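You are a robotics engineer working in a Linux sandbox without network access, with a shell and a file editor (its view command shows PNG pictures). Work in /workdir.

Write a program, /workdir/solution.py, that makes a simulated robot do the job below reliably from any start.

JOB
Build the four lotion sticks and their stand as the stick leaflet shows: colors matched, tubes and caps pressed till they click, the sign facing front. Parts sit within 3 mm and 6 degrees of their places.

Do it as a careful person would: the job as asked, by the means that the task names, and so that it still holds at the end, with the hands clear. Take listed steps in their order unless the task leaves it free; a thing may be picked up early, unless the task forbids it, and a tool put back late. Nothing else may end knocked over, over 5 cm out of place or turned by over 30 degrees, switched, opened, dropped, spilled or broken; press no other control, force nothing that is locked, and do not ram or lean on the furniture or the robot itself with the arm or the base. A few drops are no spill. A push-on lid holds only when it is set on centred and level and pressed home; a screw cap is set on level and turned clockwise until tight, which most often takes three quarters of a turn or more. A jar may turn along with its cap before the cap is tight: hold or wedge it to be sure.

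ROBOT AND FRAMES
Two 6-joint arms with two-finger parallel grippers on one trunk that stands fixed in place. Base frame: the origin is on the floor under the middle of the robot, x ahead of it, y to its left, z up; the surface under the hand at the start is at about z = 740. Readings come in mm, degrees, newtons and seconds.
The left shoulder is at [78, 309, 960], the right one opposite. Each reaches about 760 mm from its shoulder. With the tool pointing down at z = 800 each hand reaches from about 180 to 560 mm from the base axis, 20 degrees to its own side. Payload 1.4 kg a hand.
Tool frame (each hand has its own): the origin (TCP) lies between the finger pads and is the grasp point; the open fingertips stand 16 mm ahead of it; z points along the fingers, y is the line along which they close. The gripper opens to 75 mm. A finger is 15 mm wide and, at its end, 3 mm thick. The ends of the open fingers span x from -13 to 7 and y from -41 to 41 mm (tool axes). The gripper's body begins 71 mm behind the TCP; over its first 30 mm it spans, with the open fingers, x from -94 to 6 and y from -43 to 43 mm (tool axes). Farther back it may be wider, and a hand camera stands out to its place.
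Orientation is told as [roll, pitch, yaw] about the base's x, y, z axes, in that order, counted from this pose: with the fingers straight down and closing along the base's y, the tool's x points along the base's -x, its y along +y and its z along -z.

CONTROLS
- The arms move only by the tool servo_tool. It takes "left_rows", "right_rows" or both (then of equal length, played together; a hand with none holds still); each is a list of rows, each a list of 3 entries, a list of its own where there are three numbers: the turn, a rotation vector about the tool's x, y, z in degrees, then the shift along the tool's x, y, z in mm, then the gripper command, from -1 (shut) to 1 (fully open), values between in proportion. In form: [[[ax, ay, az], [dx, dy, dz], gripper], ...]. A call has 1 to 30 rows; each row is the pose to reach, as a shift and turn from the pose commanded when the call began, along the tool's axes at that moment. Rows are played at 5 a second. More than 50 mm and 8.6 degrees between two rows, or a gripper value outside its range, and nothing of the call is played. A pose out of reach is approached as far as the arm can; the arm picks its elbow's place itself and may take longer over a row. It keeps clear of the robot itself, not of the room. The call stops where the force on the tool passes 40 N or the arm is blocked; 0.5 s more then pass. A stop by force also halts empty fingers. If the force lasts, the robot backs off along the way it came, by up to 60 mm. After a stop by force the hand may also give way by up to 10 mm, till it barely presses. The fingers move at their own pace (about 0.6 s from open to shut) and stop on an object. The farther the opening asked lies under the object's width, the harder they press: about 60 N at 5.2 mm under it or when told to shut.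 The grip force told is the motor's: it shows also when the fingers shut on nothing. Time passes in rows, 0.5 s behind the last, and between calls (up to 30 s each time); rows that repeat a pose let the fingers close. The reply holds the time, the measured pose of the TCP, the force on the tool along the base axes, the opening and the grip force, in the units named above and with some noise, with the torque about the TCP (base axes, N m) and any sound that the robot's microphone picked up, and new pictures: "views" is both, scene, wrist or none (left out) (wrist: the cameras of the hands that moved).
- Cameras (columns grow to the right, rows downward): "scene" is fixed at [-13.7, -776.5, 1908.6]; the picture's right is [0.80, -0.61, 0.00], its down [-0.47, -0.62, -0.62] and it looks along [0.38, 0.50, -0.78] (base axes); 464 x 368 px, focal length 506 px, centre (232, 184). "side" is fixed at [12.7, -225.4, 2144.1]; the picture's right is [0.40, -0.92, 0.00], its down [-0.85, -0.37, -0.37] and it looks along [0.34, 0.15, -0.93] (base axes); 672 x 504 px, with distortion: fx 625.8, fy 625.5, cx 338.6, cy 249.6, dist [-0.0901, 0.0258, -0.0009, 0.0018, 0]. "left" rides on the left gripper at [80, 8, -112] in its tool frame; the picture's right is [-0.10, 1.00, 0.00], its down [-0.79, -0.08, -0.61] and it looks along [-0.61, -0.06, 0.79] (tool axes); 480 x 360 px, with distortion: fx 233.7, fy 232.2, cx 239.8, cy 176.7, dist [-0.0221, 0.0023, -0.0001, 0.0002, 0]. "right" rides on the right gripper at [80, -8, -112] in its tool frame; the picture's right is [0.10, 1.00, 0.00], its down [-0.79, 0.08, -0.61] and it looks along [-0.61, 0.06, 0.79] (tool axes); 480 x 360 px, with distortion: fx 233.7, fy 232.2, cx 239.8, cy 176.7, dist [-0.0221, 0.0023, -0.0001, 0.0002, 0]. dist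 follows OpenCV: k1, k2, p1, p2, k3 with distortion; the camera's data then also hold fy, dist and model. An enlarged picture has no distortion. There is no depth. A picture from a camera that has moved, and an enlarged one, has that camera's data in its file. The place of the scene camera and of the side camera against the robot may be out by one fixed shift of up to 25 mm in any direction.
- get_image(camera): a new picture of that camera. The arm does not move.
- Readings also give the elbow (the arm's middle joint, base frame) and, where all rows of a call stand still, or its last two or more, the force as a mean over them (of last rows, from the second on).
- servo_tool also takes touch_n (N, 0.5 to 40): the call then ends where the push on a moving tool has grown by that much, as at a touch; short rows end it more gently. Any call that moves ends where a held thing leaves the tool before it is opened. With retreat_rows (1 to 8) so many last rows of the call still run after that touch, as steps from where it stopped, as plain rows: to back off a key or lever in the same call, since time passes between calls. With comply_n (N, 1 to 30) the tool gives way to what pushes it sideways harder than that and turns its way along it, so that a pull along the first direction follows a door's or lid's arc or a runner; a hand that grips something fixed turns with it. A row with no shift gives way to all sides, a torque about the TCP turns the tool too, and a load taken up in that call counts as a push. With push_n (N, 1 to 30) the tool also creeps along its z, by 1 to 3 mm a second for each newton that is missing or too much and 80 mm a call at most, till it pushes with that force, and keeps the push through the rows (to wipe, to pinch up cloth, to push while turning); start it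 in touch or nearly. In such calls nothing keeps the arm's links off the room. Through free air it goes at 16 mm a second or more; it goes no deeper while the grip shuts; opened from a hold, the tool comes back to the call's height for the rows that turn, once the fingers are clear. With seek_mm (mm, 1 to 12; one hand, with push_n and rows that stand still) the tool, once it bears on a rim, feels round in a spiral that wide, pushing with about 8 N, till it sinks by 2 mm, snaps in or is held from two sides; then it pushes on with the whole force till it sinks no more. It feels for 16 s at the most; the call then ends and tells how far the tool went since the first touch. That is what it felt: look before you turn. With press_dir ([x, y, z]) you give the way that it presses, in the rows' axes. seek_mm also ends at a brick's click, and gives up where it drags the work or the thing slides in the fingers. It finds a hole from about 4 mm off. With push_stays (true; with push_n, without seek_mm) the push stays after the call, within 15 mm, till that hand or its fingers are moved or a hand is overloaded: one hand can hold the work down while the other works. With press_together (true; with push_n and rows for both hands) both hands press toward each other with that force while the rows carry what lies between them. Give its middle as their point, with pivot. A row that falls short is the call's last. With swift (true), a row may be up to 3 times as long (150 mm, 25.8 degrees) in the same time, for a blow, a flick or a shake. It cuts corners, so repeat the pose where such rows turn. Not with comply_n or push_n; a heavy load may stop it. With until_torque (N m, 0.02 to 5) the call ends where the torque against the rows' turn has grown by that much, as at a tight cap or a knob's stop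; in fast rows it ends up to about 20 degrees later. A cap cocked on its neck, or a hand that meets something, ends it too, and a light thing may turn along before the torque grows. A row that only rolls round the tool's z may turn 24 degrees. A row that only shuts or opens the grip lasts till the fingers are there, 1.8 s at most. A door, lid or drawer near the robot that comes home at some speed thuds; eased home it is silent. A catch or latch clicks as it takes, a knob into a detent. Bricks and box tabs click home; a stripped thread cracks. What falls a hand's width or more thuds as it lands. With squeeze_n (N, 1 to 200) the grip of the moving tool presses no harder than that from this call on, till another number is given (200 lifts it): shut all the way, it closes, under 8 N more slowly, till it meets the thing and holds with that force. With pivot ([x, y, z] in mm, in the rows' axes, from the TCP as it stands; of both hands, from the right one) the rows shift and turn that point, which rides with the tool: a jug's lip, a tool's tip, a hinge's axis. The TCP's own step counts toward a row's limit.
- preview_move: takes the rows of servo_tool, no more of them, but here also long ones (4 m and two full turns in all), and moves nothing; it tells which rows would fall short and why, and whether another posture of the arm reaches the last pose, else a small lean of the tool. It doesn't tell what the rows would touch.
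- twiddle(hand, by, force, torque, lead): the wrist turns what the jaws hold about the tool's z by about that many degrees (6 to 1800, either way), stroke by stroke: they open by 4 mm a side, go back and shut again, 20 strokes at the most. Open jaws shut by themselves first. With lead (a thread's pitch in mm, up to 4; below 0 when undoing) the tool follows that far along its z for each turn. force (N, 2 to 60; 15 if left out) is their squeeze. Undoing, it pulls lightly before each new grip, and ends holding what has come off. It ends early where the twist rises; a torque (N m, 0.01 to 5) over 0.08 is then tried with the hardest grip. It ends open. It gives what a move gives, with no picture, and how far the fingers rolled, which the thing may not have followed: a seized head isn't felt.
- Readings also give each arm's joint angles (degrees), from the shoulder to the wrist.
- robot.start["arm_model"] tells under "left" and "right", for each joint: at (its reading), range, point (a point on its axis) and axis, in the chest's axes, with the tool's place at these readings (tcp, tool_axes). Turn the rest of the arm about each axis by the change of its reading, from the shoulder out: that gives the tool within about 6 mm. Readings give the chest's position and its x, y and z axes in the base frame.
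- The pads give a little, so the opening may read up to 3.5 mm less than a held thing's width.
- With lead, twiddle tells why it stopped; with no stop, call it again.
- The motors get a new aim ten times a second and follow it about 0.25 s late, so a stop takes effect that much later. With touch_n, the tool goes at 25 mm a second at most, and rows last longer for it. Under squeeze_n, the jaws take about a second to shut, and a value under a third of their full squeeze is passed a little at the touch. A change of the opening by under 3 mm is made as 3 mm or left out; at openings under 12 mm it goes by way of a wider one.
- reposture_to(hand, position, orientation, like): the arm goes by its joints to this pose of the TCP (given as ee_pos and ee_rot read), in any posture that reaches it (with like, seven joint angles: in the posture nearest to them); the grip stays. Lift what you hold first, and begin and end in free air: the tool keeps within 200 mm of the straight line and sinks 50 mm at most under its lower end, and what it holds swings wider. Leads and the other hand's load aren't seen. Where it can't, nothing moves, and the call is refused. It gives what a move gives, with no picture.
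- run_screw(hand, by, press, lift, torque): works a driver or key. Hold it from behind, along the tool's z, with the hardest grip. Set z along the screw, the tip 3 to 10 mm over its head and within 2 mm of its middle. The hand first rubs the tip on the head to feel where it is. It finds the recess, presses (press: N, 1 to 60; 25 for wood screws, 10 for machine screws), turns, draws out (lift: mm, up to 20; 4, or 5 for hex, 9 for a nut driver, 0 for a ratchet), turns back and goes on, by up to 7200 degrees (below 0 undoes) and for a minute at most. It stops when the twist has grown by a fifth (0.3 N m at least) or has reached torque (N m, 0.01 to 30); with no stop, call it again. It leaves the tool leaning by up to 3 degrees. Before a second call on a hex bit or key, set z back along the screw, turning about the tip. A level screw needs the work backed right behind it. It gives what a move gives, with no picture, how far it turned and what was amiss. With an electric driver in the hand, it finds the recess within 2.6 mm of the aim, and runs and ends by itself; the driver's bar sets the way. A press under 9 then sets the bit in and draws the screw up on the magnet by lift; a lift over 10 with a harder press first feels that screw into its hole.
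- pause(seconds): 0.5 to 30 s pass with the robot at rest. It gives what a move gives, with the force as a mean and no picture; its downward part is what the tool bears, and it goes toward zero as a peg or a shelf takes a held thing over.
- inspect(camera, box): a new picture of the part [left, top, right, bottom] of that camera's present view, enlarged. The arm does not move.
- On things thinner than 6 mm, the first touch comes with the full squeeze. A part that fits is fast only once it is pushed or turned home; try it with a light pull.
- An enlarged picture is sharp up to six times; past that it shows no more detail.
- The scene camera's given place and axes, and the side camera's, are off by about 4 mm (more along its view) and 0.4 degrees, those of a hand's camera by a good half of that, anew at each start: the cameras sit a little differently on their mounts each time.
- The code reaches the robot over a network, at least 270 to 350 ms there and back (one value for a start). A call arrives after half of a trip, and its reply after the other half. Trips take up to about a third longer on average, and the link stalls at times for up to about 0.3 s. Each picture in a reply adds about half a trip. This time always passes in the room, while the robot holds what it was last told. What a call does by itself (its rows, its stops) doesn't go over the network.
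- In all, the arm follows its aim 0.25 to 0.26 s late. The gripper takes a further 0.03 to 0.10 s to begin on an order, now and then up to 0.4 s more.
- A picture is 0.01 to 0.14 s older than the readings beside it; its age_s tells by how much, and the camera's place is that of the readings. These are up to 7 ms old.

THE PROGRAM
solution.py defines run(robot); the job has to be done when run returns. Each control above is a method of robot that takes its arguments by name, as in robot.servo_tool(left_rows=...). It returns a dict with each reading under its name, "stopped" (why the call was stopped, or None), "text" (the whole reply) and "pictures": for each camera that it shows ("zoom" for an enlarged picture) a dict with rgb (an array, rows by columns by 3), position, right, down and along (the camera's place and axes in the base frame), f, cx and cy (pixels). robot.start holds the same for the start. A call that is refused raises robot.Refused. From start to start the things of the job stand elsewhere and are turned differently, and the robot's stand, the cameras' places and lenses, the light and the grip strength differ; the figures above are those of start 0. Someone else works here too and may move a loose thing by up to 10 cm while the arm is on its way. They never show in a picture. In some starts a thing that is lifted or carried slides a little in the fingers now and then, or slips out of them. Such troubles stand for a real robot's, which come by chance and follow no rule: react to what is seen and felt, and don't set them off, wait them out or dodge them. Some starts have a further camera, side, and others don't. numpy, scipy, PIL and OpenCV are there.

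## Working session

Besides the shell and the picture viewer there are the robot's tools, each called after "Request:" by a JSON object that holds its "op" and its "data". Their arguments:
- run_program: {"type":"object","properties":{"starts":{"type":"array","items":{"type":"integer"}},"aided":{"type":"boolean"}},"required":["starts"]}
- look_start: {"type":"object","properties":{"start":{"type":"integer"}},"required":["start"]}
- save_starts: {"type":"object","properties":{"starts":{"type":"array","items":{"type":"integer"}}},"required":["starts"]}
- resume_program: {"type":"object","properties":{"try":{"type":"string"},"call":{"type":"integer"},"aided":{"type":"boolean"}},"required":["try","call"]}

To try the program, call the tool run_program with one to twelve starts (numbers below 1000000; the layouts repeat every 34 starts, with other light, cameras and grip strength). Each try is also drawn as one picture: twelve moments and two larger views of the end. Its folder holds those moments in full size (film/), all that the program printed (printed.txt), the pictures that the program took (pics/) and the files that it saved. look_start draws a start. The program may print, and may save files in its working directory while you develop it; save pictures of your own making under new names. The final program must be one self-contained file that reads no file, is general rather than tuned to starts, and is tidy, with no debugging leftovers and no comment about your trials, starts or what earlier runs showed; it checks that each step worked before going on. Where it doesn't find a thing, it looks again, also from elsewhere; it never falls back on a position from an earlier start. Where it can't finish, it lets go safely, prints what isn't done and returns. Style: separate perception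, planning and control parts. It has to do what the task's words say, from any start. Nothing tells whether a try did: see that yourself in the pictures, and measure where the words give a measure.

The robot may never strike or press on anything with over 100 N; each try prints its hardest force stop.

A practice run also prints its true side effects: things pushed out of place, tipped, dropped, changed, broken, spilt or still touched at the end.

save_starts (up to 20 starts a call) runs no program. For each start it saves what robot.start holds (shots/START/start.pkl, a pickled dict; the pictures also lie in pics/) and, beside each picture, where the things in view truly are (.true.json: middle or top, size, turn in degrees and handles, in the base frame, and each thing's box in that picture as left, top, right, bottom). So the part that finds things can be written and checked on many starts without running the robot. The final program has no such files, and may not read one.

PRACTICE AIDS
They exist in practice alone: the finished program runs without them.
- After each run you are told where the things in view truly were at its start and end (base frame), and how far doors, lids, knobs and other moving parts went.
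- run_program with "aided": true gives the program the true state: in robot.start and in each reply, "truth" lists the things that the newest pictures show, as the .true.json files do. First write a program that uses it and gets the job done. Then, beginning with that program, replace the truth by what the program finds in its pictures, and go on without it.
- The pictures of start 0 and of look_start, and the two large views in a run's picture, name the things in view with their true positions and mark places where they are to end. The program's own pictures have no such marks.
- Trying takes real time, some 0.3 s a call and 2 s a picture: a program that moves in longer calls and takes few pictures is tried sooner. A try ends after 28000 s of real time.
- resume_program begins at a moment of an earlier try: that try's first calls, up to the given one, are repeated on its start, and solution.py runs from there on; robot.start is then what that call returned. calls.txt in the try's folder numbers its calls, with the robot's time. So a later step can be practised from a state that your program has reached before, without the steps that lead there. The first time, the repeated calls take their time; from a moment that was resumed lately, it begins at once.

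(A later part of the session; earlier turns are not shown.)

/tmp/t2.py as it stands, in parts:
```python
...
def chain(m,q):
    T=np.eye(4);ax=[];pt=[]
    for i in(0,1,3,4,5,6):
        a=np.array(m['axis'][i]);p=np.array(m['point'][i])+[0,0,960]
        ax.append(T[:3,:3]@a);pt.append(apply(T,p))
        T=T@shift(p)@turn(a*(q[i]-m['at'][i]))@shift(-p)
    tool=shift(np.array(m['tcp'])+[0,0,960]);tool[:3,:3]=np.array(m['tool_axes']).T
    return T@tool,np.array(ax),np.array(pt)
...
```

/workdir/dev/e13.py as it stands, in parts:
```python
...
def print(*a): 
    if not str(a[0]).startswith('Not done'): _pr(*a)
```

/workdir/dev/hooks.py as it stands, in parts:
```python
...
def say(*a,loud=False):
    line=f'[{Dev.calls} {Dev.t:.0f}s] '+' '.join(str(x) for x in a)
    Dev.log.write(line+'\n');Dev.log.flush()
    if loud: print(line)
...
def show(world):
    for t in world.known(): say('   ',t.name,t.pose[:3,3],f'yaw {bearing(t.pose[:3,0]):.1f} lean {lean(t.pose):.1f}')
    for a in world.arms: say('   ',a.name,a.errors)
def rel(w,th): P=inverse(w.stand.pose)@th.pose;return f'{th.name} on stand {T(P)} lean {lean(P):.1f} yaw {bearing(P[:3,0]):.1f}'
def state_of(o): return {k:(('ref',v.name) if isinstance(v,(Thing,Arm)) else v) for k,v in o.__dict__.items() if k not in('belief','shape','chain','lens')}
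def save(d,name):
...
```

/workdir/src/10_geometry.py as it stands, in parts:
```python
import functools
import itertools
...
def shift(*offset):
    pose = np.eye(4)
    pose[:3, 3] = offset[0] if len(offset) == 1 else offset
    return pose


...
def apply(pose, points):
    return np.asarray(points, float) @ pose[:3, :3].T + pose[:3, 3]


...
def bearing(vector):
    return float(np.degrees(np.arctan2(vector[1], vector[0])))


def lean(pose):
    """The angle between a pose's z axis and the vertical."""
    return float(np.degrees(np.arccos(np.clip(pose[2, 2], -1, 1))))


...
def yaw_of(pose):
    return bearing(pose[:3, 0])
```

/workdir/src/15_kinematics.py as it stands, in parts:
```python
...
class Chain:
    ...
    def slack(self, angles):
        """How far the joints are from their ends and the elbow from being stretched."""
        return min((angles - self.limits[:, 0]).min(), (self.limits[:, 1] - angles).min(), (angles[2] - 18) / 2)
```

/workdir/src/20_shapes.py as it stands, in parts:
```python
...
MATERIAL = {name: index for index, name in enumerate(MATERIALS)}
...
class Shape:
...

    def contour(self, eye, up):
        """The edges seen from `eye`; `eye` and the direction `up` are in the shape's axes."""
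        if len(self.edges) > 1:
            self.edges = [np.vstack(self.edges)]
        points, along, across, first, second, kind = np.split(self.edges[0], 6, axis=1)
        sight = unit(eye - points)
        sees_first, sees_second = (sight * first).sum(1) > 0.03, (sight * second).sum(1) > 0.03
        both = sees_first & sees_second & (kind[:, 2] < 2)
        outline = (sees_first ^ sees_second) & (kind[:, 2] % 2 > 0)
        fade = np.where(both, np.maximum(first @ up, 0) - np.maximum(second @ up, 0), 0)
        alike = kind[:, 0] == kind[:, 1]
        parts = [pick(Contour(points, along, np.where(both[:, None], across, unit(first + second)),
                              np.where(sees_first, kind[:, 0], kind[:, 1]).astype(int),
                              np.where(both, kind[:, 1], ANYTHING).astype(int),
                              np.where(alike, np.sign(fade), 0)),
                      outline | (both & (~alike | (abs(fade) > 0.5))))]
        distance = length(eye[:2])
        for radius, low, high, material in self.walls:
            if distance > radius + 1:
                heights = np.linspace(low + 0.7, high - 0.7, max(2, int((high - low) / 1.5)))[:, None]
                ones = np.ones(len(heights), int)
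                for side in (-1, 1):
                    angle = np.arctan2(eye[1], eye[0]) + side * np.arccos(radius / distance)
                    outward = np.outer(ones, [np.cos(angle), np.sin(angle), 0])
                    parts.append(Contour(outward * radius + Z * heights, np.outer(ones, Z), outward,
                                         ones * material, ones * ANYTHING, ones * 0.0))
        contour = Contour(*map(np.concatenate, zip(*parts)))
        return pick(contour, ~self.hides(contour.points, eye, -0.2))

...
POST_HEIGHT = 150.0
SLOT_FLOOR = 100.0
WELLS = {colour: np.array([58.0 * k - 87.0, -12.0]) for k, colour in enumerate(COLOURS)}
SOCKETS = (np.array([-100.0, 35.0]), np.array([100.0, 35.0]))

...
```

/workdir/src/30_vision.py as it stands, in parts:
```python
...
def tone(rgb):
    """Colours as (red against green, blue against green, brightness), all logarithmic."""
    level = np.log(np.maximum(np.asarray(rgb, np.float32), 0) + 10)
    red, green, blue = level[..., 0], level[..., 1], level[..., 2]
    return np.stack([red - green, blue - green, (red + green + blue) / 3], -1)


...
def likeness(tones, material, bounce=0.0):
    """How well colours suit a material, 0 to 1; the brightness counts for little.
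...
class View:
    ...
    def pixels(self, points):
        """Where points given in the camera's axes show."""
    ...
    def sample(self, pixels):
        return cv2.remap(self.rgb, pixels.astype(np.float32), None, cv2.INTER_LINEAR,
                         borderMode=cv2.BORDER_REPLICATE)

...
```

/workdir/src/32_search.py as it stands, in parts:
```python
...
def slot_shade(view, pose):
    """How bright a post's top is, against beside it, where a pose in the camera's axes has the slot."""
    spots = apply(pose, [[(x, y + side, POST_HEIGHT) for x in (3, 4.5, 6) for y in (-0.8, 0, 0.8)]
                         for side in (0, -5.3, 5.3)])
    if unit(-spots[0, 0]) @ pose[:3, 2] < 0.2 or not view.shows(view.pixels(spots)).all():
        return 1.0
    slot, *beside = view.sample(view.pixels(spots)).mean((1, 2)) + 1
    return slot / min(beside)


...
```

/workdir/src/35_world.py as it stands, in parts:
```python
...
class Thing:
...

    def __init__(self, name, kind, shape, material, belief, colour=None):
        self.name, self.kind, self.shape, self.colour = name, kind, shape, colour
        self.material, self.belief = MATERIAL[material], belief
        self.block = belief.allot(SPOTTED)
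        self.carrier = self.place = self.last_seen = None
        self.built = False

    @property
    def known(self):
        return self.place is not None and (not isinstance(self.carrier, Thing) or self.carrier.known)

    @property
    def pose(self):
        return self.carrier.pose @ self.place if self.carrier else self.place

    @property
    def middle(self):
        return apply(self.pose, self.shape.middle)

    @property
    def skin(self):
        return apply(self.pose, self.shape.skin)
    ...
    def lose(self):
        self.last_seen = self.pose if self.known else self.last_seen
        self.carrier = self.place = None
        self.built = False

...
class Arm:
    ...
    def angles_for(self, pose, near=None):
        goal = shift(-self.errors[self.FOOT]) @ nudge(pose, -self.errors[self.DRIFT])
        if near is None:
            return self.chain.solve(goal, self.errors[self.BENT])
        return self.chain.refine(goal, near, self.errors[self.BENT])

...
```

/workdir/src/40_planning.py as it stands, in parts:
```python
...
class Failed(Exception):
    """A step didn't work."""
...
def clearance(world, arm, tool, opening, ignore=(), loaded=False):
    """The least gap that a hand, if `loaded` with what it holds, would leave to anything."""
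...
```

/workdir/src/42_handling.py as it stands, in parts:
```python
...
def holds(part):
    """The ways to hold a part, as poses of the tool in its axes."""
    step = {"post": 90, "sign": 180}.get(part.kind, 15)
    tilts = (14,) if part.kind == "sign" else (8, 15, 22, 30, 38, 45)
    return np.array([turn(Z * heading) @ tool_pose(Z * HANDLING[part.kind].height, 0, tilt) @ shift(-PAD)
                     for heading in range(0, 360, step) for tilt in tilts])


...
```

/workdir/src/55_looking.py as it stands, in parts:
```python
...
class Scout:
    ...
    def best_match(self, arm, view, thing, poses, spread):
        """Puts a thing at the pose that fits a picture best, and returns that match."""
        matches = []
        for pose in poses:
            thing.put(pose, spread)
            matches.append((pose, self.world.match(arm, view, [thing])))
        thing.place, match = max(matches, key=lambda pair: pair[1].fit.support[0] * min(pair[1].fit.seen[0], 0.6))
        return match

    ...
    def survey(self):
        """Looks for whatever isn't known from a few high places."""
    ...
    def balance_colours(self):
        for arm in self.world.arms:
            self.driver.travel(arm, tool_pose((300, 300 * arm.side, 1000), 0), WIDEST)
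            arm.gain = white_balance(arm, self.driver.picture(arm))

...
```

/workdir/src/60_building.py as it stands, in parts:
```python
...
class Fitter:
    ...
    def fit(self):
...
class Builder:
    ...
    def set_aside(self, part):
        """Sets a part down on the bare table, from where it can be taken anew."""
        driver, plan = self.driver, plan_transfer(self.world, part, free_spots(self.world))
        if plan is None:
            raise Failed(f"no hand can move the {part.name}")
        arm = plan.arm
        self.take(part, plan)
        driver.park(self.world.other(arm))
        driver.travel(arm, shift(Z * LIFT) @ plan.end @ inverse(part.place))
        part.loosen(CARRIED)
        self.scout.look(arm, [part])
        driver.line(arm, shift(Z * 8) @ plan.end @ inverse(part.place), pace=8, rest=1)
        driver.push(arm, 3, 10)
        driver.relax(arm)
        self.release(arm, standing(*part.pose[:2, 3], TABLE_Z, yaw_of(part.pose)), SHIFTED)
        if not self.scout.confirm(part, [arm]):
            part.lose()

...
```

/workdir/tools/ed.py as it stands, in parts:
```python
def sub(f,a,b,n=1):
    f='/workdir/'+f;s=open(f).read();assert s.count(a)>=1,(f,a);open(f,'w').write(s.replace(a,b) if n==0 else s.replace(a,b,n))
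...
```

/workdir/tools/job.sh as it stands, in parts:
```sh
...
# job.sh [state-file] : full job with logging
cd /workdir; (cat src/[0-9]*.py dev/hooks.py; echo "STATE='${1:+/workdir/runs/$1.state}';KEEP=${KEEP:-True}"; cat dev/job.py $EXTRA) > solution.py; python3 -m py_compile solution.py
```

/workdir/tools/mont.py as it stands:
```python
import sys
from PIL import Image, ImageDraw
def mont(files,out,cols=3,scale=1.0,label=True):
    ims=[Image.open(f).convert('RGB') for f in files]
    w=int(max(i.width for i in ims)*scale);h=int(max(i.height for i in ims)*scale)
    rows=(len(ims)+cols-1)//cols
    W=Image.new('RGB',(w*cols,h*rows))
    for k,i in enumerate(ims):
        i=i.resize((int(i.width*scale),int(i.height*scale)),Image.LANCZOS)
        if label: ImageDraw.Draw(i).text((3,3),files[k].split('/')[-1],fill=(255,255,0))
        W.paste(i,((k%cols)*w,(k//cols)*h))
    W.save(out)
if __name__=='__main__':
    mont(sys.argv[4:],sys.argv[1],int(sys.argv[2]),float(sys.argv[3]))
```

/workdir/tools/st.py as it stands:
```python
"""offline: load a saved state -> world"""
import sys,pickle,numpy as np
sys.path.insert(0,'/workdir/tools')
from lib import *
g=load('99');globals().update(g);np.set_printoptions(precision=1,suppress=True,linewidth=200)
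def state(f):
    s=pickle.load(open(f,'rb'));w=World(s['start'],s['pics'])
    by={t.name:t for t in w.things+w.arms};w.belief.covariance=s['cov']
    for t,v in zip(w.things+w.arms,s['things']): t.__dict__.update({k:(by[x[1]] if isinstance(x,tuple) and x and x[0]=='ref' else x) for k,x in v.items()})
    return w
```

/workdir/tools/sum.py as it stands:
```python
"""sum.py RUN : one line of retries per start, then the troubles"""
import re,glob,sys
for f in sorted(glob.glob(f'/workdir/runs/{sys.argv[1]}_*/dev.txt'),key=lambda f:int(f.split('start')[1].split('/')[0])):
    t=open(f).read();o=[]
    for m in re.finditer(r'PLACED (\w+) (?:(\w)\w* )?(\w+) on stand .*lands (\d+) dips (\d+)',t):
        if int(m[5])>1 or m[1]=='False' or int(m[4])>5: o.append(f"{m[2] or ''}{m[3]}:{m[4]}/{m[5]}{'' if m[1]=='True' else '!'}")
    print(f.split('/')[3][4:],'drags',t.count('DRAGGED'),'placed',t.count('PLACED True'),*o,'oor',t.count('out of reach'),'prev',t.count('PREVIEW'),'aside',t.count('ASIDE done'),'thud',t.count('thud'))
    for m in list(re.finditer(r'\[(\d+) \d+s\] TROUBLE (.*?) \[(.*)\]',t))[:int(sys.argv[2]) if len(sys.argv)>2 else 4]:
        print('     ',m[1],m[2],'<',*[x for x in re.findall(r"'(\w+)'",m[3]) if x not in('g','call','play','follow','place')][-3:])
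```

Request:
{"op": "run_program", "data": {"starts": [14,0,1,5,7,8]}}

```text
start 14: the program ran to its end; ended at 1047 s after 687 calls; force stops 0; side effects: none; picture: runs/034_start14/film.png
truly, at the start (base frame, mm): counter stand middle [541.0, -142.0, 755.0], turned -78.0 degrees; purple twist dial middle [483.0, 157.0, 772.0], turned -96.0 degrees; purple balm refill middle [523.0, -557.0, 774.0], turned -88.0 degrees; green twist dial middle [496.0, 288.0, 772.0], turned -96.0 degrees; green balm refill middle [519.0, -425.0, 774.0], turned -88.0 degrees; orange twist dial middle [476.0, 91.0, 772.0], turned -96.0 degrees; orange balm refill middle [521.0, -491.0, 774.0], turned -88.0 degrees; blue twist dial middle [490.0, 222.0, 772.0], turned -96.0 degrees; blue balm refill middle [518.0, -359.0, 774.0], turned -88.0 degrees; slotted post middle [660.0, 222.0, 820.0], turned -96.0 degrees; slotted post middle [650.0, 123.0, 820.0], turned -96.0 degrees; wooden sign middle [615.0, -456.0, 775.0], turned -88.0 degrees; purple tube middle [564.0, 215.0, 771.0], turned -96.0 degrees; purple cap middle [443.0, -361.0, 760.0], turned -88.0 degrees; green tube middle [551.0, 83.0, 771.0], turned -96.0 degrees; green cap middle [446.0, -493.0, 760.0], turned -88.0 degrees
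truly, at the end (base frame, mm): counter stand middle [289.0, -20.0, 755.0], turned -90.0 degrees; purple twist dial middle [278.0, 67.0, 790.0], turned -125.0 degrees; purple balm refill middle [278.0, 67.0, 817.0], turned 3.0 degrees; green twist dial middle [278.0, 9.0, 790.0], turned -140.0 degrees; green balm refill middle [278.0, 9.0, 817.0], turned -13.0 degrees; orange twist dial middle [278.0, -49.0, 790.0], turned -125.0 degrees; orange balm refill middle [278.0, -49.0, 817.0], turned -30.0 degrees; blue twist dial middle [278.0, -107.0, 790.0], turned -140.0 degrees; blue balm refill middle [278.0, -106.0, 817.0], turned -48.0 degrees; slotted post middle [324.0, 80.0, 826.0], turned -89.0 degrees; slotted post middle [650.0, 123.0, 820.0], turned -96.0 degrees; wooden sign middle [615.0, -456.0, 775.0], turned -88.0 degrees; purple tube middle [278.0, 67.0, 807.0], turned -89.0 degrees; purple cap middle [278.0, 67.0, 838.0], turned -14.0 degrees; green tube middle [278.0, 9.0, 807.0], turned -87.0 degrees; green cap middle [278.0, 9.0, 838.0], turned 3.0 degrees
no hand can move the second post
no hand can move the second post
no hand can move the second post
no hand can move the second post
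no hand can move the second post
no hand can move the second post
no hand can move the second post
no hand can move the second post
no hand can move the second post
no hand can move the second post
Not done: second post, sign
687 calls 1047s cpu 126

start 0: the program ran to its end; ended at 1211 s after 870 calls; force stops 0; side effects: none; picture: runs/034_start0/film.png
truly, at the start (base frame, mm): counter stand middle [567.0, -139.0, 755.0], turned -89.0 degrees; purple twist dial middle [489.0, 224.0, 772.0], turned -92.0 degrees; purple balm refill middle [556.0, -540.0, 774.0], turned -95.0 degrees; green twist dial middle [492.0, 356.0, 772.0], turned -92.0 degrees; green balm refill middle [567.0, -408.0, 774.0], turned -95.0 degrees; orange twist dial middle [487.0, 158.0, 772.0], turned -92.0 degrees; orange balm refill middle [562.0, -474.0, 774.0], turned -95.0 degrees; blue twist dial middle [491.0, 290.0, 772.0], turned -92.0 degrees; blue balm refill middle [573.0, -343.0, 774.0], turned -95.0 degrees; slotted post middle [661.0, 303.0, 820.0], turned -92.0 degrees; slotted post middle [658.0, 203.0, 820.0], turned -92.0 degrees; wooden sign middle [659.0, -449.0, 775.0], turned -95.0 degrees; purple tube middle [566.0, 288.0, 771.0], turned -92.0 degrees; purple cap middle [498.0, -336.0, 760.0], turned -95.0 degrees; green tube middle [562.0, 156.0, 771.0], turned -92.0 degrees; green cap middle [487.0, -468.0, 760.0], turned -95.0 degrees
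truly, at the end (base frame, mm): counter stand middle [284.0, -18.0, 755.0], turned -91.0 degrees; purple twist dial middle [274.0, 70.0, 790.0], turned -122.0 degrees; purple balm refill middle [273.0, 70.0, 817.0], turned -3.0 degrees; green twist dial middle [273.0, 12.0, 790.0], turned -168.0 degrees; green balm refill middle [273.0, 13.0, 817.0], turned -21.0 degrees; orange twist dial middle [272.0, -46.0, 790.0], turned -137.0 degrees; orange balm refill middle [272.0, -47.0, 817.0], turned -35.0 degrees; blue twist dial middle [272.0, -104.0, 790.0], turned -152.0 degrees; blue balm refill middle [272.0, -105.0, 817.0], turned -46.0 degrees; slotted post middle [318.0, -118.0, 826.0], turned 90.0 degrees; slotted post middle [320.0, 82.0, 826.0], turned -90.0 degrees; wooden sign middle [318.0, -18.0, 881.0], turned -90.0 degrees; purple tube middle [274.0, 70.0, 807.0], turned -90.0 degrees; purple cap middle [274.0, 70.0, 838.0], turned -35.0 degrees; green tube middle [273.0, 12.0, 807.0], turned -91.0 degrees; green cap middle [273.0, 12.0, 838.0], turned -19.0 degrees
All parts are in place.
870 calls 1211s cpu 164

start 1: the program ran to its end; ended at 1281 s after 875 calls; force stops 0; side effects: none; picture: runs/034_start1/film.png
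truly, at the start (base frame, mm): counter stand middle [534.0, -133.0, 755.0], turned -173.0 degrees; purple twist dial middle [443.0, 148.0, 772.0], turned -96.0 degrees; purple balm refill middle [543.0, -500.0, 774.0], turned -98.0 degrees; green twist dial middle [457.0, 279.0, 772.0], turned -96.0 degrees; green balm refill middle [562.0, -369.0, 774.0], turned -98.0 degrees; orange twist dial middle [436.0, 82.0, 772.0], turned -96.0 degrees; orange balm refill middle [552.0, -434.0, 774.0], turned -98.0 degrees; blue twist dial middle [450.0, 213.0, 772.0], turned -96.0 degrees; blue balm refill middle [571.0, -304.0, 774.0], turned -98.0 degrees; slotted post middle [621.0, 212.0, 820.0], turned -96.0 degrees; slotted post middle [610.0, 112.0, 820.0], turned -96.0 degrees; wooden sign middle [651.0, -415.0, 775.0], turned -98.0 degrees; purple tube middle [525.0, 205.0, 771.0], turned -96.0 degrees; purple cap middle [497.0, -293.0, 760.0], turned -98.0 degrees; green tube middle [510.0, 74.0, 771.0], turned -96.0 degrees; green cap middle [478.0, -423.0, 760.0], turned -98.0 degrees
truly, at the end (base frame, mm): counter stand middle [296.0, -25.0, 755.0], turned -91.0 degrees; purple twist dial middle [287.0, 63.0, 790.0], turned -125.0 degrees; purple balm refill middle [286.0, 62.0, 817.0], turned -24.0 degrees; green twist dial middle [286.0, 5.0, 790.0], turned -146.0 degrees; green balm refill middle [285.0, 5.0, 817.0], turned -41.0 degrees; orange twist dial middle [285.0, -54.0, 790.0], turned -128.0 degrees; orange balm refill middle [284.0, -54.0, 817.0], turned -29.0 degrees; blue twist dial middle [284.0, -111.0, 790.0], turned -140.0 degrees; blue balm refill middle [284.0, -111.0, 817.0], turned -51.0 degrees; slotted post middle [333.0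, 75.0, 826.0], turned -91.0 degrees; slotted post middle [330.0, -126.0, 826.0], turned 89.0 degrees; wooden sign middle [331.0, -24.0, 881.0], turned -90.0 degrees; purple tube middle [287.0, 63.0, 807.0], turned -94.0 degrees; purple cap middle [287.0, 63.0, 838.0], turned -42.0 degrees; green tube middle [286.0, 5.0, 807.0], turned -89.0 degrees; green cap middle [286.0, 5.0, 838.0], turned -20.0 degrees
the green dial isn't where it was
All parts are in place.
875 calls 1281s cpu 185

start 5: the program ran to its end; ended at 1256 s after 817 calls; force stops 0; side effects: none; picture: runs/034_start5/film.png
truly, at the start (base frame, mm): counter stand middle [555.0, -50.0, 755.0], turned -95.0 degrees; purple twist dial middle [470.0, 242.0, 772.0], turned -71.0 degrees; purple balm refill middle [491.0, -462.0, 774.0], turned -100.0 degrees; green twist dial middle [426.0, 366.0, 772.0], turned -71.0 degrees; green balm refill middle [514.0, -332.0, 774.0], turned -100.0 degrees; orange twist dial middle [492.0, 180.0, 772.0], turned -71.0 degrees; orange balm refill middle [502.0, -397.0, 774.0], turned -100.0 degrees; blue twist dial middle [448.0, 304.0, 772.0], turned -71.0 degrees; blue balm refill middle [525.0, -267.0, 774.0], turned -100.0 degrees; slotted post middle [602.0, 377.0, 820.0], turned -71.0 degrees; slotted post middle [636.0, 282.0, 820.0], turned -71.0 degrees; wooden sign middle [601.0, -381.0, 775.0], turned -100.0 degrees; purple tube middle [519.0, 329.0, 771.0], turned -71.0 degrees; purple cap middle [451.0, -254.0, 760.0], turned -100.0 degrees; green tube middle [563.0, 205.0, 771.0], turned -71.0 degrees; green cap middle [428.0, -384.0, 760.0], turned -100.0 degrees
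truly, at the end (base frame, mm): counter stand middle [287.0, -11.0, 755.0], turned -90.0 degrees; purple twist dial middle [275.0, 76.0, 790.0], turned -97.0 degrees; purple balm refill middle [275.0, 77.0, 817.0], turned -21.0 degrees; green twist dial middle [275.0, 19.0, 790.0], turned -146.0 degrees; green balm refill middle [275.0, 19.0, 817.0], turned -43.0 degrees; orange twist dial middle [275.0, -40.0, 790.0], turned -115.0 degrees; orange balm refill middle [276.0, -39.0, 817.0], turned -41.0 degrees; blue twist dial middle [276.0, -97.0, 790.0], turned -128.0 degrees; blue balm refill middle [276.0, -97.0, 817.0], turned -52.0 degrees; slotted post middle [322.0, -110.0, 826.0], turned 90.0 degrees; slotted post middle [321.0, 90.0, 826.0], turned -90.0 degrees; wooden sign middle [321.0, -10.0, 881.0], turned -90.0 degrees; purple tube middle [275.0, 76.0, 807.0], turned -88.0 degrees; purple cap middle [275.0, 76.0, 838.0], turned -40.0 degrees; green tube middle [275.0, 19.0, 807.0], turned -90.0 degrees; green cap middle [275.0, 19.0, 838.0], turned -24.0 degrees
All parts are in place.
817 calls 1256s cpu 157

start 7: the program ran to its end; ended at 1188 s after 824 calls; force stops 0; side effects: none; picture: runs/034_start7/film.png
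truly, at the start (base frame, mm): counter stand middle [460.0, -145.0, 755.0], turned -58.0 degrees; purple twist dial middle [432.0, 131.0, 772.0], turned -85.0 degrees; purple balm refill middle [516.0, -552.0, 774.0], turned -89.0 degrees; green twist dial middle [421.0, 263.0, 772.0], turned -85.0 degrees; green balm refill middle [513.0, -420.0, 774.0], turned -89.0 degrees; orange twist dial middle [437.0, 65.0, 772.0], turned -85.0 degrees; orange balm refill middle [514.0, -486.0, 774.0], turned -89.0 degrees; blue twist dial middle [426.0, 197.0, 772.0], turned -85.0 degrees; blue balm refill middle [512.0, -354.0, 774.0], turned -89.0 degrees; slotted post middle [594.0, 228.0, 820.0], turned -85.0 degrees; slotted post middle [602.0, 128.0, 820.0], turned -85.0 degrees; wooden sign middle [609.0, -451.0, 775.0], turned -89.0 degrees; purple tube middle [501.0, 203.0, 771.0], turned -85.0 degrees; purple cap middle [437.0, -355.0, 760.0], turned -89.0 degrees; green tube middle [512.0, 72.0, 771.0], turned -85.0 degrees; green cap middle [439.0, -487.0, 760.0], turned -89.0 degrees
truly, at the end (base frame, mm): counter stand middle [299.0, -17.0, 755.0], turned -91.0 degrees; purple twist dial middle [288.0, 71.0, 790.0], turned -101.0 degrees; purple balm refill middle [289.0, 71.0, 817.0], turned 0.0 degrees; green twist dial middle [288.0, 12.0, 790.0], turned -130.0 degrees; green balm refill middle [288.0, 13.0, 817.0], turned -19.0 degrees; orange twist dial middle [287.0, -46.0, 790.0], turned -115.0 degrees; orange balm refill middle [287.0, -45.0, 817.0], turned -29.0 degrees; blue twist dial middle [286.0, -104.0, 790.0], turned -131.0 degrees; blue balm refill middle [287.0, -104.0, 817.0], turned -41.0 degrees; slotted post middle [335.0,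 83.0, 826.0], turned -90.0 degrees; slotted post middle [333.0, -117.0, 826.0], turned 90.0 degrees; wooden sign middle [334.0, -18.0, 881.0], turned -90.0 degrees; purple tube middle [288.0, 71.0, 807.0], turned -90.0 degrees; purple cap middle [288.0, 71.0, 838.0], turned -14.0 degrees; green tube middle [288.0, 12.0, 807.0], turned -92.0 degrees; green cap middle [288.0, 12.0, 838.0], turned 1.0 degrees
the stand isn't where it was
All parts are in place.
824 calls 1188s cpu 169

start 8: the program ran to its end; ended at 1217 s after 821 calls; force stops 0; side effects: none; picture: runs/034_start8/film.png
truly, at the start (base frame, mm): counter stand middle [512.0, -122.0, 755.0], turned -112.0 degrees; purple twist dial middle [448.0, 189.0, 772.0], turned -86.0 degrees; purple balm refill middle [568.0, -536.0, 774.0], turned -89.0 degrees; green twist dial middle [440.0, 321.0, 772.0], turned -86.0 degrees; green balm refill middle [564.0, -404.0, 774.0], turned -89.0 degrees; orange twist dial middle [453.0, 123.0, 772.0], turned -86.0 degrees; orange balm refill middle [566.0, -470.0, 774.0], turned -89.0 degrees; blue twist dial middle [444.0, 255.0, 772.0], turned -86.0 degrees; blue balm refill middle [562.0, -338.0, 774.0], turned -89.0 degrees; slotted post middle [613.0, 283.0, 820.0], turned -86.0 degrees; slotted post middle [619.0, 183.0, 820.0], turned -86.0 degrees; wooden sign middle [660.0, -434.0, 775.0], turned -89.0 degrees; purple tube middle [519.0, 260.0, 771.0], turned -86.0 degrees; purple cap middle [487.0, -340.0, 760.0], turned -89.0 degrees; green tube middle [528.0, 128.0, 771.0], turned -86.0 degrees; green cap middle [491.0, -472.0, 760.0], turned -89.0 degrees
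truly, at the end (base frame, mm): counter stand middle [296.0, -19.0, 755.0], turned -90.0 degrees; purple twist dial middle [286.0, 68.0, 790.0], turned -117.0 degrees; purple balm refill middle [285.0, 69.0, 817.0], turned 2.0 degrees; green twist dial middle [285.0, 11.0, 790.0], turned -130.0 degrees; green balm refill middle [286.0, 10.0, 817.0], turned -20.0 degrees; orange twist dial middle [285.0, -47.0, 790.0], turned -115.0 degrees; orange balm refill middle [285.0, -47.0, 817.0], turned -23.0 degrees; blue twist dial middle [285.0, -106.0, 790.0], turned -143.0 degrees; blue balm refill middle [285.0, -105.0, 817.0], turned -45.0 degrees; slotted post middle [331.0, -120.0, 826.0], turned 91.0 degrees; slotted post middle [332.0, 81.0, 826.0], turned -90.0 degrees; wooden sign middle [331.0, -18.0, 881.0], turned -90.0 degrees; purple tube middle [286.0, 68.0, 807.0], turned -91.0 degrees; purple cap middle [286.0, 68.0, 838.0], turned -29.0 degrees; green tube middle [285.0, 11.0, 807.0], turned -90.0 degrees; green cap middle [285.0, 11.0, 838.0], turned -14.0 degrees
the orange tube isn't where it was
All parts are in place.
821 calls 1217s cpu 173
```

```bash
cd /workdir && python3 tools/sum.py 034 2; grep -c "leant" runs/034_*/dev.txt; ls runs/034_start14/*.state | tail -20 | tr '\n' ' '; python3 - <<'EOF'
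import sys
sys.path.insert(0,'/workdir/tools')
from st import *
w=state('/workdir/runs/034_start14/first_post.state')
p=w.parts['post'][1];print(p.pose[:3,3],yaw_of(p.pose),w.parts['post'][0].pose[:3,3])
for arm in w.arms:
  print(arm.name,arm.errors[:9])
  for h in holds(p):
    t=p.pose@h
    hd=bearing(-t[:3,0]);tilt=180-lean(h)
    if abs(hd)>100: continue
    sl=[(lambda a: None if a is None else round(arm.chain.slack(a),1))(arm.angles_for(x)) for x in (t,t@shift(0,0,-45),shift(Z*40)@t)]
    if any(s is not None for s in sl): print(round(hd),round(tilt),sl,round(clearance(w,arm,t,38,[p,*w.arms]),1),arm.angles_for(t))
EOF
```

```text
start0 drags 1 placed 19 pcap:3/2 spost:3/1! oor 0 prev 0 aside 0 thud 0
start1 drags 1 placed 19 spost:5/2! spost:6/1 oor 0 prev 0 aside 0 thud 0
      106 the green dial isn't where it was < assemble take approach
start5 drags 2 placed 19 spost:4/1! oor 2 prev 0 aside 0 thud 0
start7 drags 1 placed 19 spost:3/1! oor 0 prev 0 aside 0 thud 0
      54 the stand isn't where it was < drag_stand approach
start8 drags 1 placed 19 spost:4/2! oor 0 prev 0 aside 0 thud 0
      250 the orange tube isn't where it was < assemble take approach
start14 drags 1 placed 17 oor 0 prev 0 aside 0 thud 0
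      676 no hand can move the second post < set_aside
      678 no hand can move the second post < set_aside
runs/034_start0/dev.txt:0
runs/034_start1/dev.txt:0
runs/034_start14/dev.txt:0
runs/034_start5/dev.txt:0
runs/034_start7/dev.txt:0
runs/034_start8/dev.txt:0
runs/034_start14/blue_tube.state runs/034_start14/first_post.state runs/034_start14/green_cap.state runs/034_start14/green_dial.state runs/034_start14/green_refill.state runs/034_start14/green_tube.state runs/034_start14/orange_cap.state runs/034_start14/orange_dial.state runs/034_start14/orange_refill.state runs/034_start14/orange_tube.state runs/034_start14/purple_cap.state runs/034_start14/purple_dial.state runs/034_start14/purple_refill.state runs/034_start14/purple_tube.state runs/034_start14/recover678.state runs/034_start14/recover680.state runs/034_start14/recover682.state runs/034_start14/recover683.state runs/034_start14/stand.state runs/034_start14/survey.state [678.6 115.2 745. ] 176.04824224960217 [330.4  81.3 751.6]
left [-0.9  0.2 -0.5 -3.1 -2.6  3.9 -8.7  8.8  5. ]
-4 45 [np.float64(8.2), np.float64(17.6), None] 30.0 [ 20.1  67.9  34.3  37.4 103.2   7. ]
right [-0.1  0.3 -0.3 -1.4  0.2 -2.  -2.7  1.8  4.7]
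```

```bash
cd /workdir && grep -E "^\[[0-9]+ [0-9]+s\]     (second post|first post|left|stand|purple tube|green tube) " runs/034_start14/dev.txt; python3 - <<'EOF'
import sys,glob,os
sys.path.insert(0,'/workdir/tools')
from st import *
for n in 'survey stand purple_dial blue_dial blue_tube blue_cap first_post'.split():
    w=state(f'/workdir/runs/034_start14/{n}.state')
    p=w.parts['post'][1];print(n,p.pose[:3,3],np.sqrt(np.diag(w.belief.covariance)[p.block]),w.parts['post'][0].pose[:3,3],w.arms[0].errors[:9],w.stand.pose[:3,3])
EOF
grep -n "===== first post" -A14 runs/034_start14/dev.txt | cut -c1-200; grep "sPos" runs/034_start14/dev.txt | cut -c1-200 | tail -12
```

```text
[51 60s]     stand [ 549.7 -143.2  740.1] yaw -78.1 lean 0.1
[51 60s]     left tray [580.6 179.4 740. ] yaw -96.3 lean 0.0
[51 60s]     purple tube [573.2 215.3 745. ] yaw -96.3 lean 0.0
[51 60s]     green tube [559.8  83.3 744.9] yaw -96.3 lean 0.0
[51 60s]     first post [669.8 222.6 745. ] yaw -95.5 lean 0.1
[51 60s]     second post [679.2 114.3 745. ] yaw 175.5 lean 0.1
[51 60s]     left [ -0.5   0.5  -1.3  -2.6  -2.3   4.4 -10.6   4.2   2.9  -0.5  -0.1   0.3  -0.   -0.1  -0.1  -0.6   0.3  -0.9   0.   -0.1  -0. ]
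survey [679.2 114.3 745. ] [5.3 5.5 0.2 0.1 0.2 0.9] [669.8 222.6 745. ] [ -0.5   0.5  -1.3  -2.6  -2.3   4.4 -10.6   4.2   2.9] [ 549.7 -143.2  740.1]
stand [678.8 114.9 745. ] [4.5 5.  0.2 0.1 0.2 0.9] [669.9 223.1 745. ] [ -0.4   0.5  -1.2  -2.7  -2.2   4.4 -10.8   5.7   3.5] [296.8 -18.  740.2]
purple_dial [678.3 115.3 745. ] [4.4 5.  0.2 0.1 0.2 0.9] [669.4 223.4 744.9] [-0.5  0.1 -0.5 -3.  -2.1  4.4 -8.2  7.8  3.9] [295.9 -18.9 740.4]
blue_dial [678.1 115.4 745. ] [4.4 4.9 0.2 0.1 0.2 0.9] [669.2 223.5 744.9] [-0.6 -0.  -0.3 -3.  -2.2  4.3 -7.5  7.8  3.5] [295.  -19.8 741.3]
blue_tube [678.9 114.9 745. ] [4.3 4.9 0.2 0.1 0.2 0.8] [669.3 223.5 744.9] [-1.   0.  -0.2 -3.3 -2.6  3.8 -8.   8.4  5.9] [296.2 -17.4 741.6]
blue_cap [678.5 115.  745. ] [4.3 4.8 0.2 0.1 0.2 0.8] [669.  223.6 744.9] [-0.9  0.2 -0.5 -3.2 -2.6  4.  -8.3  9.   5.4] [295.8 -19.2 742.1]
first_post [678.6 115.2 745. ] [4.3 4.8 0.2 0.1 0.2 0.8] [330.4  81.3 751.6] [-0.9  0.2 -0.5 -3.1 -2.6  3.9 -8.7  8.8  5. ] [295.6 -18.5 742.1]
1002:[626 952s] ===== first post left tilt 38 headings -6 0
1003-[628 957s]   R n=8 [  16.5 -227.8  112.5] err [ 5.8 -1.6 -1.2] at [ 296.  -351.2  998.3] F [-2.   1.  -1.8] w 41.6 0.0 
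1004-[630 961s]   L n=15 [444.2 223.1 -41.1] err [ 2.2 -0.3  1.9] at [640.2 225.  908.6] F [-6.   1.  -1.5] w 37.6 0.1 
1005-[631 961s]   fit442 fPos:0.76 sPos:0.17 (2) seen 0.91 [-1.8  0.2  0.8  0.   0.2  0.2] [ 0.6  0.7 -0.4  0.1 -0.   0.1]
1006-[631 961s]   fit443 fPos:0.77 (1) seen 0.91 [-2.   0.4  0.9 -0.1  0.1  0. ] [ 0.7  0.1 -0.3  0.   0.  -0.1]
1007-[632 963s]   L n=3 [ 12.2  -0.1 -21.2] err [ 0.   0.1 -0.1] at [650.6 225.6 887.5] F [-7.3  1.1 -0.6] w 37.6 0.1 
1008-[633 963s]   fit444 fPos:0.59 sPos:0.22 (2) seen 1.00 [-0.1  0.7  2.  -0.1  0.1  0.1] [ 0.  -0.   0.1 -0.1  0.  -0.1]
1009-[633 963s]   fit445 fPos:0.58 (1) seen 1.00 [-0.   0.5  1.4 -0.  -0.  -0. ] [ 0.3 -0.1 -0.2  0.  -0.  -0. ]
1010-[634 965s]   L n=2 [  9.8  -1.7 -13.8] err [1.4 0.5 2.2] at [661.9 225.  877.1] F [-8.2  0.6 -0.8] w 37.6 0.1 
1011-[635 966s]   L n=1 [ 2.1 -0.9 -6.7] err [-0.2  1.  -0.3] at [663.8 225.2 870. ] F [-10.1   0.7  -0.8] w 37.6 0.0 
1012-[636 968s]   L n=1 [ 0.1 -0.9  0.3] err [ 0.6 -0.4 -0.2] at [664.5 223.9 870.1] F [-10.5   1.3  -0.8] w 37.6 0.0 
1013-[637 970s]   L n=2 [0. 0. 0.] squeeze_n=12 err [-0.9 -1.8 -0.2] at [663.6 222.  870. ] F [-6.   0.6  0.1] w 15.8 9.9 
1014-[638 973s]   L n=7 [ 0.3 -0.  40. ] err [ 0.3  0.  -0.2] at [664.3 221.9 909.4] F [-7.1  0.2 -0.4] w 15.8 9.3 
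1015-[639 974s]   L n=2 [0. 0. 0.] squeeze_n=40 err [-0.4  0.5 -0.6] at [663.9 222.4 908.8] F [ 3.7 -0.1  1. ] w 15.4 31.5 
1016-[640 974s]   fit446 fPos:0.63 sPos:0.06 (2) seen 0.72 [ 2.3  1.2 -0.1  0.2 -0.2  0.3] [ 8.2  1.5  1.3 -0.4 -3.2  0.3]
[30 32s]   fit42 sPos:0.70 (1) seen 0.65 [ 0.1  0.3 -0.2  0.  -0.  -0.2] [-0.  -0.9  0.1 -0.   0.   9.3]
[30 32s]   fit43 sPos:0.82 (1) seen 0.66 [-0.3 -0.2 -0.2  0.  -0.   0.1] [ 0.4  0.1  0.1 -0.   0.1 -5.3]
[30 32s]   fit44 sPos:0.70 (1) seen 0.68 [-0.2 -0.4 -0.1  0.  -0.   0.1] [-1.4  0.9  0.1 -0.   0.  -9.7]
[30 32s]   fit45 sPos:0.67 (1) seen 0.69 [-0.2  0.4  0.8  0.  -0.  -0.1] [ 5.2 -2.3 -0.8 -0.1 -0.1  4.9]
[31 32s]   fit46 sPos:0.68 (1) seen 0.35 [-0.   0.  -0.2 -0.  -0.  -0. ] [-0.4  0.   0.3  0.   0.   0.3]
[54 65s]   fit75 Sta:0.97 gTub:0.80 sPos:0.20 fPos:0.38 (4) seen 0.97 [-0.2  1.5 -2.4  0.  -0.1  0.1] [-0.3  0.   0.4  0.1  0.1 -0.1]
[56 67s]   fit77 Sta:0.96 gTub:0.82 sPos:0.24 fPos:0.57 (4) seen 0.94 [ 0.4 -0.4  0.   0.1  0.1  0.1] [-0.3 -0.1  0.2  0.1  0.1 -0. ]
[241 341s]   fit144 gTub:0.68 sPos:0.90 (2) seen 0.72 [ 0.1  1.2 -2.  -0.1  0.4 -0. ] [-0.7  0.8  1.7  0.2  0.8 -0. ]
[311 457s]   fit202 bTub:0.72 sPos:0.16 (2) seen 0.71 [-0.  -0.2 -0.  -0.   0.  -0.1] [-0.6 -0.3  6.1  0.2 -0.2 -0.1]
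[631 961s]   fit442 fPos:0.76 sPos:0.17 (2) seen 0.91 [-1.8  0.2  0.8  0.   0.2  0.2] [ 0.6  0.7 -0.4  0.1 -0.   0.1]
[633 963s]   fit444 fPos:0.59 sPos:0.22 (2) seen 1.00 [-0.1  0.7  2.  -0.1  0.1  0.1] [ 0.  -0.   0.1 -0.1  0.  -0.1]
[640 974s]   fit446 fPos:0.63 sPos:0.06 (2) seen 0.72 [ 2.3  1.2 -0.1  0.2 -0.2  0.3] [ 8.2  1.5  1.3 -0.4 -3.2  0.3]
```

```bash
cd /workdir && f=runs/034_start14/fit; python3 tools/mont.py /tmp/m.png 3 1 $f/0041.jpg $f/0043.jpg $f/0046.jpg $f/0144.jpg $f/0442.jpg $f/0077.jpg; grep -E "fit(3[5-9]|4[0-6]) |slot|find .* post" runs/034_start14/dev.txt | cut -c1-150 | head -20
```

```text
[25 19s]   fit35 fPos:0.66 (1) seen 1.00 [ 0.2  0.7  0.2  0.  -0.  -0.2] [ 1.1 -1.3 -0.6 -0.  -0.1  8.3]
[25 19s]   fit36 fPos:0.67 (1) seen 1.00 [-0.1 -0.2  0.2  0.  -0.   0.1] [-0.6  0.2 -0.6  0.  -0.1 -6. ]
[25 19s]   fit37 fPos:0.66 (1) seen 1.00 [ 0.3  0.7  0.2  0.  -0.  -0.2] [-0.3 -1.2 -0.6 -0.  -0.1  8.3]
[26 19s]   fit38 fPos:0.79 (1) seen 0.75 [ 0.   0.1  0.2  0.   0.  -0. ] [ 1.  -0.1 -0.4  0.  -0.1  0. ]
[26 19s] slot first post True -96
[26 19s] find first post True [669.7 220.5 745. ] 0
[26 19s] find second post False  
[29 32s]   fit39 Sta:0.88 gTub:0.64 oDia:0.77 bTub:0.62 (8) seen 0.47 [-1.  -0.6  1.  -0.1  0.2 -0.3] [ 0.2 -0.4 -0.   0.  -0.   0. ]
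[29 32s]   fit40 Sta:0.88 gTub:0.64 oDia:0.77 bTub:0.62 (7) seen 0.47 [-1.  -0.7  0.9 -0.1  0.2 -0.3] [ 0.2 -0.4 -0.   0.  -0.   0. ]
[30 32s]   fit41 sPos:0.70 (1) seen 0.68 [-0.1 -0.4 -0.1  0.  -0.   0.2] [-3.7  0.6  0.1 -0.   0.  -9.6]
[30 32s]   fit42 sPos:0.70 (1) seen 0.65 [ 0.1  0.3 -0.2  0.  -0.  -0.2] [-0.  -0.9  0.1 -0.   0.   9.3]
[30 32s]   fit43 sPos:0.82 (1) seen 0.66 [-0.3 -0.2 -0.2  0.  -0.   0.1] [ 0.4  0.1  0.1 -0.   0.1 -5.3]
[30 32s]   fit44 sPos:0.70 (1) seen 0.68 [-0.2 -0.4 -0.1  0.  -0.   0.1] [-1.4  0.9  0.1 -0.   0.  -9.7]
[30 32s]   fit45 sPos:0.67 (1) seen 0.69 [-0.2  0.4  0.8  0.  -0.  -0.1] [ 5.2 -2.3 -0.8 -0.1 -0.1  4.9]
[31 32s]   fit46 sPos:0.68 (1) seen 0.35 [-0.   0.  -0.2 -0.  -0.  -0. ] [-0.4  0.   0.3  0.   0.   0.3]
[31 32s] slot second post True 175
[31 32s] find second post True [677.6 112.6 745. ] 0
[676 1020s] slot first post True 0
```

View /tmp/m.png

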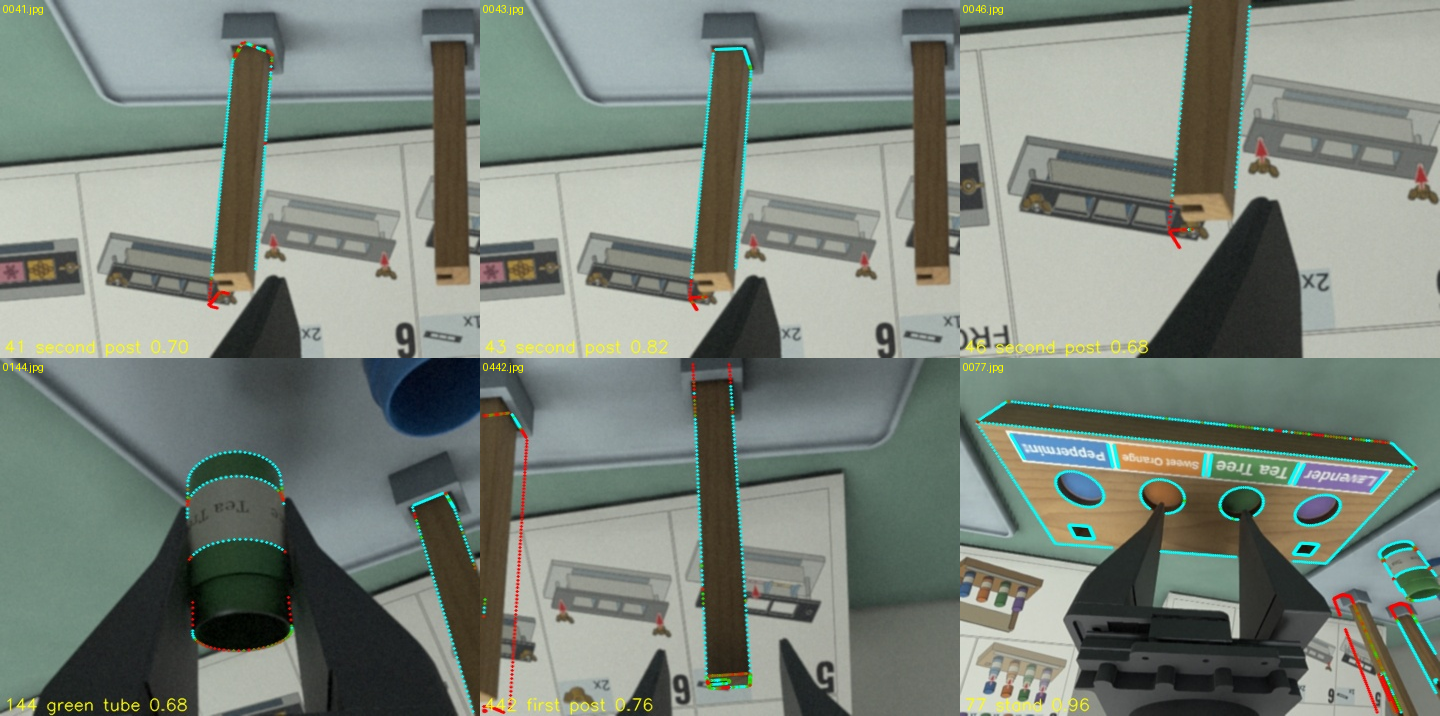

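```bash
cd /workdir && cat > /tmp/e.py <<'EOF'
import sys;sys.path.insert(0,'/workdir/tools')
from ed import *
sub('src/20_shapes.py','''    def contour(self, eye, up):''','''    def above(self, height):
        """A copy without the edges below a height."""
        shape = copy.copy(self)
        shape.edges = [edges[edges[:, 2] > height] for edges in self.edges]
        return shape

    def contour(self, eye, up):''')
sub('src/10_geometry.py','import functools','import copy\nimport functools')
sub('src/20_shapes.py','SLOT_FLOOR = 100.0\n','SLOT_FLOOR = 100.0\nHOLDER_HEIGHT = 22.0\n')
sub('src/35_world.py','''        self.name, self.kind, self.shape, self.colour = name, kind, shape, colour
''','''        self.name, self.kind, self.colour = name, kind, colour
        self.shapes = shape, shape.above(HOLDER_HEIGHT) if kind == "post" else shape
''')
sub('src/35_world.py','''    @property
    def known(self):''','''    @property
    def shape(self):
        """As long as a post stands in its holder, its foot doesn't show."""
        return self.shapes[self.carrier is None]

    @property
    def known(self):''')
sub('dev/hooks.py',"('belief','shape','chain','lens')","('belief','shapes','chain','lens')")
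sub('src/32_search.py','''    slot, *beside = view.sample(view.pixels(spots)).mean((1, 2)) + 1
    return slot / min(beside)''','''    slot, *beside = view.sample(view.pixels(spots)).mean(1) + 1
    if likeness(tone(beside), MATERIAL["wood"]).max() < 0.1:
        return 1.0
    return slot.sum() / np.sum(beside, axis=1).min()''')
sub('src/55_looking.py','pair[1].fit.support[0] * min(pair[1].fit.seen[0], 0.6))','pair[1].fit.support[0] * np.sqrt(pair[1].fit.seen[0]))')
sub('src/60_building.py','''        if plan is None:
            raise Failed(f"no hand can move''','''        if plan is None:
            if not part.carrier:
                part.lose()
            raise Failed(f"no hand can move''')
EOF
python3 /tmp/e.py; cat > dev/e14.py <<'EOF'

def build(self):
    self.scout.balance_colours(); self.scout.survey()
Builder.build=build
Builder.finish=lambda s:None
_pr=print
def print(*a): 
    if not str(a[0]).startswith('Not done'): _pr(*a)
_ss=slot_shade
def slot_shade(view,pose):
    r=_ss(view,pose)
    spots = apply(pose, [[(x, y + side, POST_HEIGHT) for x in (3, 4.5, 6) for y in (-0.8, 0, 0.8)] for side in (0, -5.3, 5.3)])
    c=view.sample(view.pixels(spots)).mean(1)+1
    say('shade',round(float(r),2),c[1],likeness(tone(c[1:]), MATERIAL["wood"]).round(2).tolist());return r
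EOF
KEEP=False EXTRA=dev/e14.py tools/job.sh; ls tools dev
```

```text
dev:
base0.py
e1.py
e10.py
e11.py
e12.py
e13.py
e14.py
e2.py
e3.py
e4.py
e5.py
e6.py
e7.py
e8.py
e9.py
hooks.py
job.py
x.py

tools:
cal.py
drag.sh
ed.py
job.sh
lib.py
mk.sh
mont.py
simworld.py
st.py
sum.py
```

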